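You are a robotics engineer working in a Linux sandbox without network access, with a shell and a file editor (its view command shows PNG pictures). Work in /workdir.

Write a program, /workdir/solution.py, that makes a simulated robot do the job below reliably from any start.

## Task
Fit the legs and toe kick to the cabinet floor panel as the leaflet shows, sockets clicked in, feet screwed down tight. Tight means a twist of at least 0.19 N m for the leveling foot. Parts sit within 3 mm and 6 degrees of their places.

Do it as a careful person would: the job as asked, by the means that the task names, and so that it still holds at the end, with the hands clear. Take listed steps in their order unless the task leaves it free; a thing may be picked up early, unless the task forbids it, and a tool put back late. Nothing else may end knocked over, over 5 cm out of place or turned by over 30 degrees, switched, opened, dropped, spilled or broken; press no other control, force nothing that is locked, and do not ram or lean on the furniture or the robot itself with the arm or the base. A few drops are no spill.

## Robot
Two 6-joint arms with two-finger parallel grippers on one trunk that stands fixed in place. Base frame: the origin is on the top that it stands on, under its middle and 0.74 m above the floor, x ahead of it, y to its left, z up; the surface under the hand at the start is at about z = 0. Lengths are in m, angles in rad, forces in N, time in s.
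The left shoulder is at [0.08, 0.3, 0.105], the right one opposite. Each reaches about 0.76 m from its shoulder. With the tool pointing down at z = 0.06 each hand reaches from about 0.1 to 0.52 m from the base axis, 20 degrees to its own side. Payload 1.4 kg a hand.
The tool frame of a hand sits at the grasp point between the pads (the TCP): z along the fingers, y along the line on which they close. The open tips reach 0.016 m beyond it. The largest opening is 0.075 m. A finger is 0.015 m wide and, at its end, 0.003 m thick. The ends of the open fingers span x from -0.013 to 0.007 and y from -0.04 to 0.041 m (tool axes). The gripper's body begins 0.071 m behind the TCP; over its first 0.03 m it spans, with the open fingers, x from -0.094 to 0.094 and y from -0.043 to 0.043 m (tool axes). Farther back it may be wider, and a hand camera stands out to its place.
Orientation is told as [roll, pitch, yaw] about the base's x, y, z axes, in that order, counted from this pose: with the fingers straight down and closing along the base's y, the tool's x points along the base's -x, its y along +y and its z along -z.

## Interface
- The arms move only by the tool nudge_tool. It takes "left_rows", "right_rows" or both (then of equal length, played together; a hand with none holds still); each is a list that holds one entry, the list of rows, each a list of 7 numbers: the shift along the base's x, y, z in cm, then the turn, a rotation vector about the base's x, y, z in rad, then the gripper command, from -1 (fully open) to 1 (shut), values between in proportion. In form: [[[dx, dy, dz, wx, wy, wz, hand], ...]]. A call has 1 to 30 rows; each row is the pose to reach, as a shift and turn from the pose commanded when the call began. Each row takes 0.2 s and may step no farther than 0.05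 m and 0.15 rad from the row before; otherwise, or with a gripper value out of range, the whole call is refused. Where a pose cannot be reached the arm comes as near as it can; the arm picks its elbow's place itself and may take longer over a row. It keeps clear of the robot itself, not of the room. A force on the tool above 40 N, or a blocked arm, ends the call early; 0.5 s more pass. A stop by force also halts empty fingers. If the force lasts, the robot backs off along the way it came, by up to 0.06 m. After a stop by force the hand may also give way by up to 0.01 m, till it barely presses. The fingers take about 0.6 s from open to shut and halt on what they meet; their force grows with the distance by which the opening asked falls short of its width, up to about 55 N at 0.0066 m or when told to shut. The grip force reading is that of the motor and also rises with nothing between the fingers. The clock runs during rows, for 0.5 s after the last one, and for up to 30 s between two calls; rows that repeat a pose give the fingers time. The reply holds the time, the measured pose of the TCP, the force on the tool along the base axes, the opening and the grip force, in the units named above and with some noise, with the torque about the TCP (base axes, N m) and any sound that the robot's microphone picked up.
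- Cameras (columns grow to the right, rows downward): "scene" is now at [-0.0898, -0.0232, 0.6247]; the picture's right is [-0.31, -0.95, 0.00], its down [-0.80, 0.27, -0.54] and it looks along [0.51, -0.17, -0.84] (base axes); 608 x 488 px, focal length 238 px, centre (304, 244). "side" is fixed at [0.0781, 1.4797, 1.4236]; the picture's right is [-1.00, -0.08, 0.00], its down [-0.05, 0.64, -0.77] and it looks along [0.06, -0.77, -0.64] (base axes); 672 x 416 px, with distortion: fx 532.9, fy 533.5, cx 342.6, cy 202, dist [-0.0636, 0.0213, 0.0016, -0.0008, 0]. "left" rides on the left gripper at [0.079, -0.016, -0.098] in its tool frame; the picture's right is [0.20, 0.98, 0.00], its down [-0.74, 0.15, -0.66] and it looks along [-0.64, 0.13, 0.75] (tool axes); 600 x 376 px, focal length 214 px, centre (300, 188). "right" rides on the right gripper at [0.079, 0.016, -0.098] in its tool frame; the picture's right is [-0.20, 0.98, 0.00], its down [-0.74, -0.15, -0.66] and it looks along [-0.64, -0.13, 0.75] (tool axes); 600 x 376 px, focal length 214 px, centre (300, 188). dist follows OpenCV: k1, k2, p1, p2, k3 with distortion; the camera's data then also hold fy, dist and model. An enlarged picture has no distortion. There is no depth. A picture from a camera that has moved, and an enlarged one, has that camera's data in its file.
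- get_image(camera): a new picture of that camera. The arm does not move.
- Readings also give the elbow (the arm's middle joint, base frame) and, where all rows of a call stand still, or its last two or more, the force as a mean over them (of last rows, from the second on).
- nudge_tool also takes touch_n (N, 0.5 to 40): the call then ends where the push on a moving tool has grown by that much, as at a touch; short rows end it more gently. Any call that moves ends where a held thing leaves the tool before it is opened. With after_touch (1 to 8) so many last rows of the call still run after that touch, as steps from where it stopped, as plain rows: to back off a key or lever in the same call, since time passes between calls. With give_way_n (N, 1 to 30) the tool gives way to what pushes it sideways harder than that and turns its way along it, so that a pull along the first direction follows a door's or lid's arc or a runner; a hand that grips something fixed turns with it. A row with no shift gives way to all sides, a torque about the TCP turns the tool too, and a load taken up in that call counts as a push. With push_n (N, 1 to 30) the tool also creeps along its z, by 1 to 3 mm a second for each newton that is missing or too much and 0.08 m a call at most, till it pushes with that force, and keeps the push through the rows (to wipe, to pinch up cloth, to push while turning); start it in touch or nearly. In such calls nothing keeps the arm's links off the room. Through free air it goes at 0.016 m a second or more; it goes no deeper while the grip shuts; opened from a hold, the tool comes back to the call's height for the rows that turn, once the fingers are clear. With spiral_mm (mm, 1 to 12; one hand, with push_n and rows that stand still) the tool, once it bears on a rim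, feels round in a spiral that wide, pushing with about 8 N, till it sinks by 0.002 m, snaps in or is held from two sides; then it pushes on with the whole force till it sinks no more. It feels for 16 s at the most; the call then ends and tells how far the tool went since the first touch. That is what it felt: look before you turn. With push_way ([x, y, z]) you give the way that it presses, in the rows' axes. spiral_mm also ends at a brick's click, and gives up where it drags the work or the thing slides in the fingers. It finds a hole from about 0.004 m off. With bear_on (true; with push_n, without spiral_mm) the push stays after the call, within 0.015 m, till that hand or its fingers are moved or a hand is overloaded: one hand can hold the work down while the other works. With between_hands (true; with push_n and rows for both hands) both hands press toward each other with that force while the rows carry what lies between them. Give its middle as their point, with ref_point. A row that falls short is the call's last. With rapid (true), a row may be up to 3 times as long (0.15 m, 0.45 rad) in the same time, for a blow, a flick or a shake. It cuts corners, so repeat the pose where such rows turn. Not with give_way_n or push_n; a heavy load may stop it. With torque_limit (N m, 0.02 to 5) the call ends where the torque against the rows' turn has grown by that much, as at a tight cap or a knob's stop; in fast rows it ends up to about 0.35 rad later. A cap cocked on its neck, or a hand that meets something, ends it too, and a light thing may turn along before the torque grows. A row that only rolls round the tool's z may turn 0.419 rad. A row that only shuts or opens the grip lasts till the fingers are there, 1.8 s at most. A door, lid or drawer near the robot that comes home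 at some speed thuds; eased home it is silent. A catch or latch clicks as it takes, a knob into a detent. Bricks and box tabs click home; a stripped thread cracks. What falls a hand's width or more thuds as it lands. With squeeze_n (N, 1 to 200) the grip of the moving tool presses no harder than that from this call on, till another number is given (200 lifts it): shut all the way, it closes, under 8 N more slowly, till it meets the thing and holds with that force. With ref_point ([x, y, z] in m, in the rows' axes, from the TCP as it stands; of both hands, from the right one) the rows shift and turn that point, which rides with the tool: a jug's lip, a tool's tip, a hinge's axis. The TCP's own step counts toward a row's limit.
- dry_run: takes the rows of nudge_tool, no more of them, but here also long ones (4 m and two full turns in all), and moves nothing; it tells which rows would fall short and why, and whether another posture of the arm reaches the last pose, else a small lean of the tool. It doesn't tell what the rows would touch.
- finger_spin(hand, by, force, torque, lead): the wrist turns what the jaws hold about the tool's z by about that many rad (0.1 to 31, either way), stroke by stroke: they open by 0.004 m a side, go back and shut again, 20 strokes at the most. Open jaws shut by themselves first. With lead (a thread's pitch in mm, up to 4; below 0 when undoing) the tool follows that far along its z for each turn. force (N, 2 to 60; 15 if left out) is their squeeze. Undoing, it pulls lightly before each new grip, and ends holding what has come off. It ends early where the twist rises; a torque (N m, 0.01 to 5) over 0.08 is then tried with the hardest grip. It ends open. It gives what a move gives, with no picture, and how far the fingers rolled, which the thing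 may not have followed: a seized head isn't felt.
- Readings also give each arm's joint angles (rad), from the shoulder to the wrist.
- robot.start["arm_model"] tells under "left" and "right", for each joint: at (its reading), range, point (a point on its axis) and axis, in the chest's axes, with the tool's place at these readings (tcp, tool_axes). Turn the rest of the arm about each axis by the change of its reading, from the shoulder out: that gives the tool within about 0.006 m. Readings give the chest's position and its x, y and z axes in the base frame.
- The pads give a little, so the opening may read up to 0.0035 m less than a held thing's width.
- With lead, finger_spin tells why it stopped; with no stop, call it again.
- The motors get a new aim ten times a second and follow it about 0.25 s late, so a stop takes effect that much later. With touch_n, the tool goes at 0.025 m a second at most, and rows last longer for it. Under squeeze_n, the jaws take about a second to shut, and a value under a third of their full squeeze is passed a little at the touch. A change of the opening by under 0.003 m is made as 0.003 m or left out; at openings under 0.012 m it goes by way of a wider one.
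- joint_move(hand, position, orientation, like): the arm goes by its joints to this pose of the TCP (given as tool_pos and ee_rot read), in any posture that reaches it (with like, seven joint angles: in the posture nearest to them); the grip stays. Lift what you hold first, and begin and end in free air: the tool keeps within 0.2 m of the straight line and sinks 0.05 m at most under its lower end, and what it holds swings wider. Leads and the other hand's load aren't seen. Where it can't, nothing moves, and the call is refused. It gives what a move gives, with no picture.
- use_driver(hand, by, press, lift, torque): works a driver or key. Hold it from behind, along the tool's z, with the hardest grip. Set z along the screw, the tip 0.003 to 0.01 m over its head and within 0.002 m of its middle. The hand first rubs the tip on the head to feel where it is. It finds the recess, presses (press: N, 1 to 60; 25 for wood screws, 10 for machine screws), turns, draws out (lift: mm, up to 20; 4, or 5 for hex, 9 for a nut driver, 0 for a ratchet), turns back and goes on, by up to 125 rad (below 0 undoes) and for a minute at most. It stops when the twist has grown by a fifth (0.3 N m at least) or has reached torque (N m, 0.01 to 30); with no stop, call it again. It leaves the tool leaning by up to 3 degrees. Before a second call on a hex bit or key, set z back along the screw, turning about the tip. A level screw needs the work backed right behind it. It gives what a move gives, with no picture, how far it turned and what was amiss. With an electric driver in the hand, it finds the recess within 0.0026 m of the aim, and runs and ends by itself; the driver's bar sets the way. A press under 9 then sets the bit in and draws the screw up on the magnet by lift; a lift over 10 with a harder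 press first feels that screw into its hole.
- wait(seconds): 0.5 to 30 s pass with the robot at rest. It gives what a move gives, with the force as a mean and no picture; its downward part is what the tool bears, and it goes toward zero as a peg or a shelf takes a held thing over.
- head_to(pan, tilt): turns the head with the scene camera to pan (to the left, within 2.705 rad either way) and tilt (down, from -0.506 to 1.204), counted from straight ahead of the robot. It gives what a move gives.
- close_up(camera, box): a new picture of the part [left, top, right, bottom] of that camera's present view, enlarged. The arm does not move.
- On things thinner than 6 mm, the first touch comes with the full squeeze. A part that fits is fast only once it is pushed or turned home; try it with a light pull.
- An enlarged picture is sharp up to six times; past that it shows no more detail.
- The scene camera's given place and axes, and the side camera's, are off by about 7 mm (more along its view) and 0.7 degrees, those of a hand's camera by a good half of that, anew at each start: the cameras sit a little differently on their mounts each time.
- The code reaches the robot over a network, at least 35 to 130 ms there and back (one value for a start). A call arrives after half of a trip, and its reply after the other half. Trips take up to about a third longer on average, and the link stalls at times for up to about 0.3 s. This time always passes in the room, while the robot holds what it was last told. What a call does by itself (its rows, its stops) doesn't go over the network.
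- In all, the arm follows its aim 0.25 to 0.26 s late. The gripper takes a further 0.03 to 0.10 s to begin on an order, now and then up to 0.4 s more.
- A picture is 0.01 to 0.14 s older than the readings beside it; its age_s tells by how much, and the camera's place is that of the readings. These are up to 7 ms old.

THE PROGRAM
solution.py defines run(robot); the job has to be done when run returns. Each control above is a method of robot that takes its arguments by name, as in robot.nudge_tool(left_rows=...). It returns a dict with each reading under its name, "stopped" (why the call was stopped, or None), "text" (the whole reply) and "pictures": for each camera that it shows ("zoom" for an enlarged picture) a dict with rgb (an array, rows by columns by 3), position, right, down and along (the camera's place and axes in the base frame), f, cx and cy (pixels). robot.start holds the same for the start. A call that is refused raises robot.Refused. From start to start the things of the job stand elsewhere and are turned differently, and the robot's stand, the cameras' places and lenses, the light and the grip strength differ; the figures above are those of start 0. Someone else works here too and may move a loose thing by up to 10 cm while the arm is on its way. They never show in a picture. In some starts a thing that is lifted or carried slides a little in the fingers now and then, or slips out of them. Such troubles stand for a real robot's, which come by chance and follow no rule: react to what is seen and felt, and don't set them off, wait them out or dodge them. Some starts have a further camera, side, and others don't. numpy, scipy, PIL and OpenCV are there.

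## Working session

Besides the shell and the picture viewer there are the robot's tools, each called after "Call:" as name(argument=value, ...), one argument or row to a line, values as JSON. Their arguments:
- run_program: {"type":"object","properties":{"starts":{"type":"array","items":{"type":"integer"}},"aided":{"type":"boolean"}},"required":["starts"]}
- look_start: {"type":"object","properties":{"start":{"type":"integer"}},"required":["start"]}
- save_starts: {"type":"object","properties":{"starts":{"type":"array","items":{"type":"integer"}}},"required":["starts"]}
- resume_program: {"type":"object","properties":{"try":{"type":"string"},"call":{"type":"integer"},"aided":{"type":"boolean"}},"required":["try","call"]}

Start 0 reads:
t: 0.0
left_tool_pos: [0.4008, 0.2941, 0.1123]
left_ee_rot: [-0.011, -0.004, 0.004]
left_contact_force: [-0.2, 0.1, 0.7]
left_ft_torque: [-0.04, 0.0, 0.01]
left_width: 0.0749
left_gripper_force: 0.1
left_joint angles: [0.01, 0.436, 0.0, 1.34, 1.361, 1.56, 0.014]
left_elbow: [0.1921, 0.299, 0.3442]
right_tool_pos: [0.1587, -0.5376, 0.1193]
right_ee_rot: [0.0, 0.019, -0.007]
right_contact_force: [0.6, -0.7, 0.1]
right_ft_torque: [0.02, 0.0, 0.01]
right_width: 0.0749
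right_gripper_force: 0.1
right_joint angles: [-1.021, 0.03, 0.0, 1.822, 1.3, 1.587, -1.014]
right_elbow: [0.075, -0.3238, 0.3688]
chest position: [-0.0, -0.0, 0.1049]
chest axes: [[1.0, 0.0, 0.0], [0.0, 1.0, 0.0], [0.0, 0.0, 1.0]]
head pan, tilt: [-0.319, 1.002]
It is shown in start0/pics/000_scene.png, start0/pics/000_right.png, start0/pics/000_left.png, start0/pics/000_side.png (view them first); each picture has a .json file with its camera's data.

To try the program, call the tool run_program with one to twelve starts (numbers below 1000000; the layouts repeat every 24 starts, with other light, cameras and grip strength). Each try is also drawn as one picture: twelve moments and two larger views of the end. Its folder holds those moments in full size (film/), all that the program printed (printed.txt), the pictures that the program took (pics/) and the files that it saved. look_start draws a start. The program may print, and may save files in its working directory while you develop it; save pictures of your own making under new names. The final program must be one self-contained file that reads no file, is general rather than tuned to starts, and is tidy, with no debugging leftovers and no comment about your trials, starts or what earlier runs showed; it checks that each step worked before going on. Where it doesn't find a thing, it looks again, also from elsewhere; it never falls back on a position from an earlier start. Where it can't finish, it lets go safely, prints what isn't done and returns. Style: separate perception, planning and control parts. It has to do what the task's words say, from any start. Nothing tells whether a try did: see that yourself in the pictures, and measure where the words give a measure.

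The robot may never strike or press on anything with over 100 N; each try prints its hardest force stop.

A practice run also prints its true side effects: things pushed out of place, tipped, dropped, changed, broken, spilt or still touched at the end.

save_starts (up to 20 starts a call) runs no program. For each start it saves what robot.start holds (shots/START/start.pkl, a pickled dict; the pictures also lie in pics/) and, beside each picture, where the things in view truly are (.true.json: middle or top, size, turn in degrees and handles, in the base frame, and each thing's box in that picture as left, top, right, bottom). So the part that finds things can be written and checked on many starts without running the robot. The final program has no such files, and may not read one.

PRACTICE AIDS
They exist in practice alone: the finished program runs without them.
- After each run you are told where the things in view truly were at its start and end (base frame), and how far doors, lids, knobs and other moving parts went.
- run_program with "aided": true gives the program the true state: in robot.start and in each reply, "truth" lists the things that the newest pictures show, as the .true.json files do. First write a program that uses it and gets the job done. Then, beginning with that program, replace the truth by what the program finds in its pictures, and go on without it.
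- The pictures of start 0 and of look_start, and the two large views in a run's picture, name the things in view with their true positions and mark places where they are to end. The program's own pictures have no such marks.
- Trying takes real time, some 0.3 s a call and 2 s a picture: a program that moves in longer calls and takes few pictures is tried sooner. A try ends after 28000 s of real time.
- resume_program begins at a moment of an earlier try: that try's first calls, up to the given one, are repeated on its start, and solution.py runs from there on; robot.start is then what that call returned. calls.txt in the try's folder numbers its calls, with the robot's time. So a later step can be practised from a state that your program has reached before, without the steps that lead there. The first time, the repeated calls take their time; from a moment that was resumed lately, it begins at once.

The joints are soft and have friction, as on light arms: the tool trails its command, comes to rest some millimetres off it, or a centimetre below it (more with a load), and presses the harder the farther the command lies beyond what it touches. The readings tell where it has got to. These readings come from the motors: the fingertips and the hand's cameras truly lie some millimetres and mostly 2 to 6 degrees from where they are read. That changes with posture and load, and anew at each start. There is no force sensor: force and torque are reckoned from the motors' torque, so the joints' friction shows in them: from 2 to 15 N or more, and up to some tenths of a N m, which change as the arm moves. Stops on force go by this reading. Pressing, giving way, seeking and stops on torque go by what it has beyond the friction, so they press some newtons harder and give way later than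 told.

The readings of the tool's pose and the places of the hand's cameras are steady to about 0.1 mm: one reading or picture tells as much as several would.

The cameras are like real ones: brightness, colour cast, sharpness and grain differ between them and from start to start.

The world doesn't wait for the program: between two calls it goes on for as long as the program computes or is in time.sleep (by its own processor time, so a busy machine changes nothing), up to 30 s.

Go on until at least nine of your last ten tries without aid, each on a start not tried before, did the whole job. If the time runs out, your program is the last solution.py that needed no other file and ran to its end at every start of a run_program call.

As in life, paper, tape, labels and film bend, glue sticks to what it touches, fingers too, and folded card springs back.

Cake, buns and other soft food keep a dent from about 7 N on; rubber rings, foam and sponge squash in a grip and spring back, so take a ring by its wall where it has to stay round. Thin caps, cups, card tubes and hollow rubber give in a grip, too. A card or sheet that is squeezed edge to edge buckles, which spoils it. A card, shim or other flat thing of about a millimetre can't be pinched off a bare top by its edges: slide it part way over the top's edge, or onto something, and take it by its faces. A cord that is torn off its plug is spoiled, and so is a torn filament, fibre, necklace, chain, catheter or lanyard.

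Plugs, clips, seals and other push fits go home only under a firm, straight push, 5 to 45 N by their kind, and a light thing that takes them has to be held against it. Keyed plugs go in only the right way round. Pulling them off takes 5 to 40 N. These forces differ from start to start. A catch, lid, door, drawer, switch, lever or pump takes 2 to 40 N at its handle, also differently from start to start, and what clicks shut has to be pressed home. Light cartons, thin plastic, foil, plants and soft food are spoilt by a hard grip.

```bash
cd /workdir; ls -laR . | head -50; cat start0/pics/*.json; nproc; python3 -V
```

```text
.:
total 16
drwxr-xr-x  4 agent agent 4096 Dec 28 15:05 .
drwxr-xr-x 22 root  root  4096 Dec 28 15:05 ..
drwxr-xr-x  2 agent agent 4096 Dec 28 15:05 pics
drwxr-xr-x  3 agent agent 4096 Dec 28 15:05 start0

./pics:
total 8
drwxr-xr-x 2 agent agent 4096 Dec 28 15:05 .
drwxr-xr-x 4 agent agent 4096 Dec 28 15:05 ..

./start0:
total 12
drwxr-xr-x 3 agent agent 4096 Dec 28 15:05 .
drwxr-xr-x 4 agent agent 4096 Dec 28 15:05 ..
drwxr-xr-x 2 agent agent 4096 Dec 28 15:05 pics

./start0/pics:
total 1608
drwxr-xr-x 2 agent agent   4096 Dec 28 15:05 .
drwxr-xr-x 3 agent agent   4096 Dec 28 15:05 ..
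-rw-r--r-- 1 agent agent    199 Jan  1  1970 000_left.json
-rw-r--r-- 1 agent agent 347454 Jan  1  1970 000_left.png
-rw-r--r-- 1 agent agent    200 Jan  1  1970 000_right.json
-rw-r--r-- 1 agent agent 309306 Jan  1  1970 000_right.png
-rw-r--r-- 1 agent agent    199 Jan  1  1970 000_scene.json
-rw-r--r-- 1 agent agent 531680 Jan  1  1970 000_scene.png
-rw-r--r-- 1 agent agent    276 Jan  1  1970 000_side.json
-rw-r--r-- 1 agent agent 429314 Jan  1  1970 000_side.png
{"position": [0.3221, 0.2781, 0.2103], "right": [-0.2075, 0.9782, -0.0099], "down": [0.7357, 0.1628, 0.6575], "along": [0.6448, 0.1292, -0.7535], "f": 213.9, "cx": 300.0, "cy": 188.0, "age_s": 0.045}{"position": [0.0814, -0.5214, 0.2188], "right": [0.2079, 0.9782, -0.0025], "down": [0.7503, -0.1578, 0.642], "along": [0.6276, -0.1353, -0.7667], "f": 213.9, "cx": 300.0, "cy": 188.0, "age_s": 0.033}{"position": [-0.0898, -0.0232, 0.6247], "right": [-0.3144, -0.9493, 0.0], "down": [-0.8002, 0.265, -0.538], "along": [0.5108, -0.1691, -0.8429], "f": 237.5, "cx": 304.0, "cy": 244.0, "age_s": 0.054}{"position": [0.0781, 1.4797, 1.4236], "right": [-0.9971, -0.0766, 0.0], "down": [-0.049, 0.6382, -0.7683], "along": [0.0589, -0.766, -0.6401], "f": 532.9, "cx": 342.6, "cy": 202.0, "fy": 533.5, "dist": [-0.0636, 0.0213, 0.0016, -0.0008, 0], "model": "radial", "age_s": 0.025}2
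Python 3.13.15
```

View /workdir/start0/pics/000_scene.png

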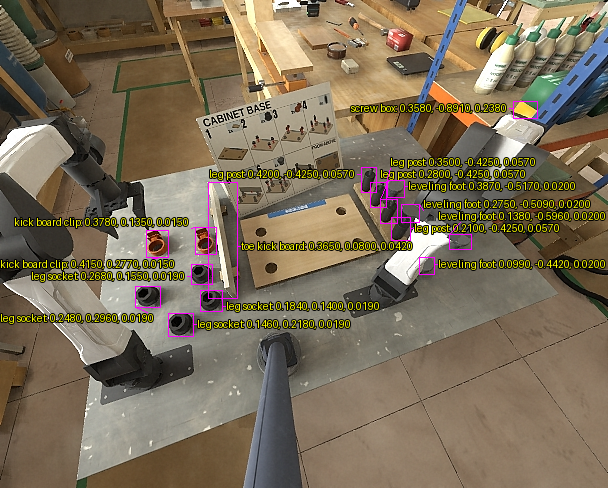

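View /workdir/start0/pics/000_right.png

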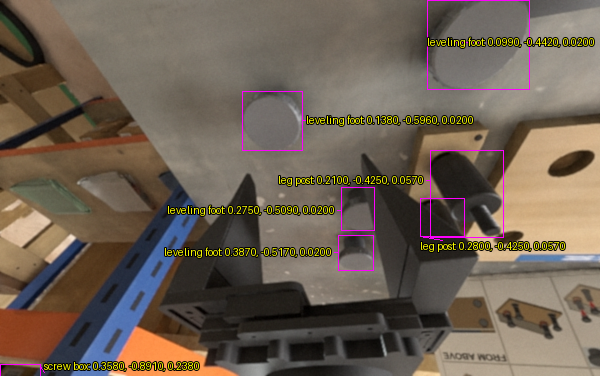

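View /workdir/start0/pics/000_left.png

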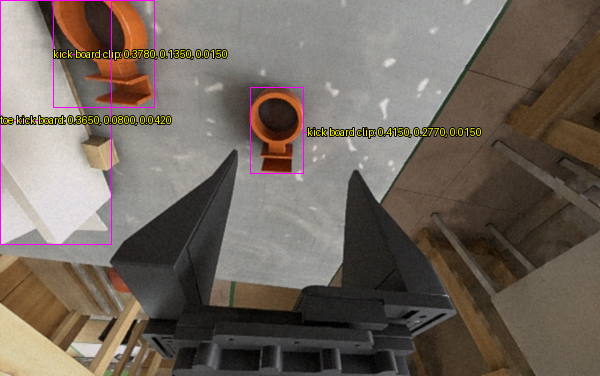

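View /workdir/start0/pics/000_side.png

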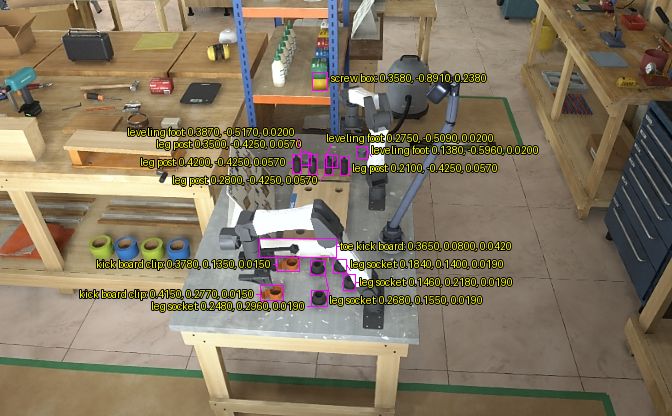

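Call:
save_starts(
  starts=[0,1,2,3,4,5,6,7,8,9,10,11],
)

```text
shots/0: start.pkl, pics/000_scene.true.json, pics/000_right.true.json, pics/000_left.true.json, pics/000_side.true.json
shots/1: start.pkl, pics/000_scene.true.json, pics/000_right.true.json, pics/000_left.true.json
shots/2: start.pkl, pics/000_scene.true.json, pics/000_right.true.json, pics/000_left.true.json
shots/3: start.pkl, pics/000_scene.true.json, pics/000_right.true.json, pics/000_left.true.json, pics/000_side.true.json
shots/4: start.pkl, pics/000_scene.true.json, pics/000_right.true.json, pics/000_left.true.json, pics/000_side.true.json
shots/5: start.pkl, pics/000_scene.true.json, pics/000_right.true.json, pics/000_left.true.json
shots/6: start.pkl, pics/000_scene.true.json, pics/000_right.true.json, pics/000_left.true.json, pics/000_side.true.json
shots/7: start.pkl, pics/000_scene.true.json, pics/000_right.true.json, pics/000_left.true.json, pics/000_side.true.json
shots/8: start.pkl, pics/000_scene.true.json, pics/000_right.true.json, pics/000_left.true.json, pics/000_side.true.json
shots/9: start.pkl, pics/000_scene.true.json, pics/000_right.true.json, pics/000_left.true.json, pics/000_side.true.json
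shots/10: start.pkl, pics/000_scene.true.json, pics/000_right.true.json, pics/000_left.true.json, pics/000_side.true.json
shots/11: start.pkl, pics/000_scene.true.json, pics/000_right.true.json, pics/000_left.true.json, pics/000_side.true.json
```

```bash
cd /workdir; ls -R shots | head -40; cat shots/0/pics/*scene*.true.json
```

```text
shots:
0
1
10
11
2
3
4
5
6
7
8
9

shots/0:
pics
start.pkl

shots/0/pics:
000_left.json
000_left.png
000_left.true.json
000_right.json
000_right.png
000_right.true.json
000_scene.json
000_scene.png
000_scene.true.json
000_side.json
000_side.png
000_side.true.json

shots/1:
pics
start.pkl

shots/1/pics:
000_left.json
000_left.png
000_left.true.json
{"time_s": 0.0, "things": [{"name": "leg post", "centre": [0.21, -0.425, 0.057], "size": [0.036, 0.036, 0.106], "yaw": -90.0, "tilt": 0, "foot_top_z": [0.004, 0.11], "box": [391, 217, 410, 240]}, {"name": "leg post", "centre": [0.28, -0.425, 0.057], "size": [0.036, 0.036, 0.106], "yaw": -90.0, "tilt": 0, "foot_top_z": [0.004, 0.11], "box": [380, 199, 397, 223]}, {"name": "leg post", "centre": [0.35, -0.425, 0.057], "size": [0.036, 0.036, 0.106], "yaw": -90.0, "tilt": 0, "foot_top_z": [0.004, 0.11], "box": [370, 182, 386, 207]}, {"name": "leg post", "centre": [0.42, -0.425, 0.057], "size": [0.036, 0.036, 0.106], "yaw": -90.0, "tilt": 0, "foot_top_z": [0.004, 0.11], "box": [361, 167, 376, 192]}, {"name": "kick board clip", "centre": [0.378, 0.135, 0.015], "size": [0.049, 0.076, 0.03], "yaw": -83.0, "tilt": 0, "foot_top_z": [0.0, 0.03], "box": [195, 227, 216, 254]}, {"name": "kick board clip", "centre": [0.415, 0.277, 0.015], "size": [0.049, 0.076, 0.03], "yaw": -80.0, "tilt": 0, "foot_top_z": [0.0, 0.03], "box": [146, 230, 168, 257]}, {"name": "toe kick board", "centre": [0.365, 0.08, 0.042], "size":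 [0.38, 0.012, 0.076], "yaw": 0.0, "tilt": 0, "foot_top_z": [0.004, 0.08], "box": [208, 182, 237, 298]}, {"name": "leg socket", "centre": [0.184, 0.14, 0.019], "size": [0.054, 0.054, 0.038], "yaw": -96.0, "tilt": 0, "foot_top_z": [0.0, 0.038], "box": [200, 290, 222, 311]}, {"name": "leveling foot", "centre": [0.099, -0.442, 0.02], "size": [0.054, 0.054, 0.04], "yaw": -119.0, "tilt": 0, "foot_top_z": [0.0, 0.04], "box": [419, 257, 434, 274]}, {"name": "leg socket", "centre": [0.146, 0.218, 0.019], "size": [0.054, 0.054, 0.038], "yaw": -83.0, "tilt": 0, "foot_top_z": [0.0, 0.038], "box": [168, 313, 193, 336]}, {"name": "leveling foot", "centre": [0.138, -0.596, 0.02], "size": [0.054, 0.054, 0.04], "yaw": -50.0, "tilt": 0, "foot_top_z": [0.0, 0.04], "box": [449, 234, 471, 249]}, {"name": "leg socket", "centre": [0.268, 0.155, 0.019], "size": [0.054, 0.054, 0.038], "yaw": -68.0, "tilt": 0, "foot_top_z": [0.0, 0.038], "box": [191, 264, 212, 284]}, {"name": "leveling foot", "centre": [0.275, -0.509, 0.02], "size": [0.054, 0.054, 0.04], "yaw": -80.0, "tilt": 0, "foot_top_z": [0.0, 0.04], "box": [401, 204, 419, 222]}, {"name": "leg socket", "centre": [0.248, 0.296, 0.019], "size": [0.054, 0.054, 0.038], "yaw": -22.0, "tilt": 0, "foot_top_z": [0.0, 0.038], "box": [135, 286, 160, 307]}, {"name": "leveling foot", "centre": [0.387, -0.517, 0.02], "size": [0.054, 0.054, 0.04], "yaw": -59.0, "tilt": 0, "foot_top_z": [0.0, 0.04], "box": [387, 180, 404, 197]}, {"name": "screw box", "centre": [0.358, -0.891, 0.238], "size": [0.105, 0.07, 0.06], "yaw": -86.0, "tilt": 0, "foot_top_z": [0.208, 0.268], "box": [513, 101, 537, 118]}]}
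```

```bash
cd /workdir; python3 -c "
import pickle, pprint
d=pickle.load(open('shots/0/start.pkl','rb'))
for k,v in d.items():
    if k=='pictures':
        for c,p in v.items(): print(c,{a:(b if a!='rgb' else b.shape) for a,b in p.items()})
    else: print(k, ':', v)
"
pip list 2>/dev/null; free -g
python3 -c "
from PIL import Image
ims=[Image.open(f'shots/{i}/pics/000_scene.png') for i in range(12)]
print([i.size for i in ims])
for k in range(2):
    W=Image.new('RGB',(608*3,488*2))
    for j in range(6): W.paste(ims[k*6+j],((j%3)*608,(j//3)*488))
    W.save(f'pics/m{k}.png')
"
```

```text
stopped : None
text : t: 0.0
left_tool_pos: [0.4008, 0.2941, 0.1123]
left_ee_rot: [-0.011, -0.004, 0.004]
left_contact_force: [-0.2, 0.1, 0.7]
left_ft_torque: [-0.04, 0.0, 0.01]
left_width: 0.0749
left_gripper_force: 0.1
left_joint angles: [0.01, 0.436, 0.0, 1.34, 1.361, 1.56, 0.014]
left_elbow: [0.1921, 0.299, 0.3442]
right_tool_pos: [0.1587, -0.5376, 0.1193]
right_ee_rot: [0.0, 0.019, -0.007]
right_contact_force: [0.6, -0.7, 0.1]
right_ft_torque: [0.02, 0.0, 0.01]
right_width: 0.0749
right_gripper_force: 0.1
right_joint angles: [-1.021, 0.03, 0.0, 1.822, 1.3, 1.587, -1.014]
right_elbow: [0.075, -0.3238, 0.3688]
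chest position: [-0.0, -0.0, 0.1049]
chest axes: [[1.0, 0.0, 0.0], [0.0, 1.0, 0.0], [0.0, 0.0, 1.0]]
head pan, tilt: [-0.319, 1.002]
t : 0.0
left_tool_pos : [0.4008, 0.2941, 0.1123]
left_ee_rot : [-0.011, -0.004, 0.004]
left_contact_force : [-0.2, 0.1, 0.7]
left_ft_torque : [-0.04, 0.0, 0.01]
left_width : 0.0749
left_gripper_force : 0.1
left_joint angles : [0.01, 0.436, 0.0, 1.34, 1.361, 1.56, 0.014]
left_elbow : [0.1921, 0.299, 0.3442]
right_tool_pos : [0.1587, -0.5376, 0.1193]
right_ee_rot : [0.0, 0.019, -0.007]
right_contact_force : [0.6, -0.7, 0.1]
right_ft_torque : [0.02, 0.0, 0.01]
right_width : 0.0749
right_gripper_force : 0.1
right_joint angles : [-1.021, 0.03, 0.0, 1.822, 1.3, 1.587, -1.014]
right_elbow : [0.075, -0.3238, 0.3688]
chest position : [-0.0, -0.0, 0.1049]
chest axes : [[1.0, 0.0, 0.0], [0.0, 1.0, 0.0], [0.0, 0.0, 1.0]]
head pan, tilt : [-0.319, 1.002]
scene {'position': array([-0.0898, -0.0232,  0.6247]), 'right': array([-0.3144, -0.9493,  0.    ]), 'down': array([-0.8002,  0.265 , -0.538 ]), 'along': array([ 0.5108, -0.1691, -0.8429]), 'f': 237.5, 'cx': 304.0, 'cy': 244.0, 'age_s': 0.054, 'rgb': (488, 608, 3)}
right {'position': array([ 0.0814, -0.5214,  0.2188]), 'right': array([ 0.2079,  0.9782, -0.0025]), 'down': array([ 0.7503, -0.1578,  0.642 ]), 'along': array([ 0.6276, -0.1353, -0.7667]), 'f': 213.9, 'cx': 300.0, 'cy': 188.0, 'age_s': 0.033, 'rgb': (376, 600, 3)}
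left {'position': array([0.3221, 0.2781, 0.2103]), 'right': array([-0.2075,  0.9782, -0.0099]), 'down': array([0.7357, 0.1628, 0.6575]), 'along': array([ 0.6448,  0.1292, -0.7535]), 'f': 213.9, 'cx': 300.0, 'cy': 188.0, 'age_s': 0.045, 'rgb': (376, 600, 3)}
side {'position': array([0.0781, 1.4797, 1.4236]), 'right': array([-0.9971, -0.0766,  0.    ]), 'down': array([-0.049 ,  0.6382, -0.7683]), 'along': array([ 0.0589, -0.766 , -0.6401]), 'f': 532.9, 'cx': 342.6, 'cy': 202.0, 'fy': 533.5, 'dist': array([-0.0636,  0.0213,  0.0016, -0.0008,  0.    ]), 'model': 'radial', 'age_s': 0.025, 'rgb': (416, 672, 3)}
arm_model : {'left': {'at': [0.01012, 0.43703, 0.0, 1.34041, 1.36101, 1.56085, 0.01326], 'range': [[-2.58309, 3.01942], [-1.53589, 2.05949], [0.0, 0.0], [0.03491, 3.05433], [-1.53589, 1.53589], [0.03491, 3.10669], [-2.05949, 2.05949]], 'point': [[0.06, 0.3, -0.0409], [0.08, 0.2998, 0.0], [0.08, 0.2998, 0.0], [0.1917, 0.2986, 0.2392], [0.4438, 0.2961, 0.2477], [0.4835, 0.2957, 0.1738], [0.4441, 0.2957, 0.1384]], 'axis': [[0.0, 0.0, -1.0], [0.0102, 0.9999, 0.0], [0.0, 0.0, 0.0], [0.0102, 0.9999, 0.0], [0.0102, 0.9999, 0.0], [0.9999, -0.0102, 0.0032], [-0.0031, 0.01, 0.9999]], 'slides': [False, False, False, False, False, False, False], 'tcp': [0.4006, 0.2943, 0.0073], 'tool_axes': [[-1.0, -0.0031, -0.003], [-0.0031, 0.9999, -0.01], [0.0031, -0.01, -0.9999]]}, 'right': {'at': [-1.02102, 0.03002, 0.0, 1.82125, 1.30097, 1.58685, -1.01404], 'range': [[-2.58309, 3.01942], [-1.53589, 2.05949], [0.0, 0.0], [0.03491, 3.05433], [-1.53589, 1.53589], [0.03491, 3.10669], [-2.05949, 2.05949]], 'point': [[0.06, -0.3, -0.0409], [0.0705, -0.317, 0.0], [0.0705, -0.317, 0.0], [0.0746, -0.3238, 0.2639], [0.2063, -0.5387, 0.2538], [0.2265, -0.5717, 0.1793], [0.2052, -0.538, 0.1445]], 'axis':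 [[0.0, 0.0, 1.0], [0.8526, 0.5225, 0.0], [0.0, 0.0, 0.0], [0.8526, 0.5225, 0.0], [0.8526, 0.5225, 0.0], [-0.5225, 0.8526, 0.0107], [-0.0193, 0.0007, -0.9998]], 'slides': [False, False, False, False, False, False, False], 'tcp': [0.1587, -0.5376, 0.0143], 'tool_axes': [[-0.9998, 0.007, 0.0193], [0.007, 1.0, 0.0006], [-0.0193, 0.0007, -0.9998]]}}
               total        used        free      shared  buff/cache   available
Mem:               3           0           3           0           0           3
Swap:              0           0           0
[(608, 488), (608, 488), (608, 488), (608, 488), (608, 488), (608, 488), (608, 488), (608, 488), (608, 488), (608, 488), (608, 488), (608, 488)]
```

Call:
save_starts(
  starts=[12,13,14,15,16,17,18,19,20,21,22,23],
)

```text
shots/12: start.pkl, pics/000_scene.true.json, pics/000_right.true.json, pics/000_left.true.json
shots/13: start.pkl, pics/000_scene.true.json, pics/000_right.true.json, pics/000_left.true.json
shots/14: start.pkl, pics/000_scene.true.json, pics/000_right.true.json, pics/000_left.true.json, pics/000_side.true.json
shots/15: start.pkl, pics/000_scene.true.json, pics/000_right.true.json, pics/000_left.true.json, pics/000_side.true.json
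shots/16: start.pkl, pics/000_scene.true.json, pics/000_right.true.json, pics/000_left.true.json
shots/17: start.pkl, pics/000_scene.true.json, pics/000_right.true.json, pics/000_left.true.json, pics/000_side.true.json
shots/18: start.pkl, pics/000_scene.true.json, pics/000_right.true.json, pics/000_left.true.json
shots/19: start.pkl, pics/000_scene.true.json, pics/000_right.true.json, pics/000_left.true.json
shots/20: start.pkl, pics/000_scene.true.json, pics/000_right.true.json, pics/000_left.true.json, pics/000_side.true.json
shots/21: start.pkl, pics/000_scene.true.json, pics/000_right.true.json, pics/000_left.true.json
shots/22: start.pkl, pics/000_scene.true.json, pics/000_right.true.json, pics/000_left.true.json, pics/000_side.true.json
shots/23: start.pkl, pics/000_scene.true.json, pics/000_right.true.json, pics/000_left.true.json
```

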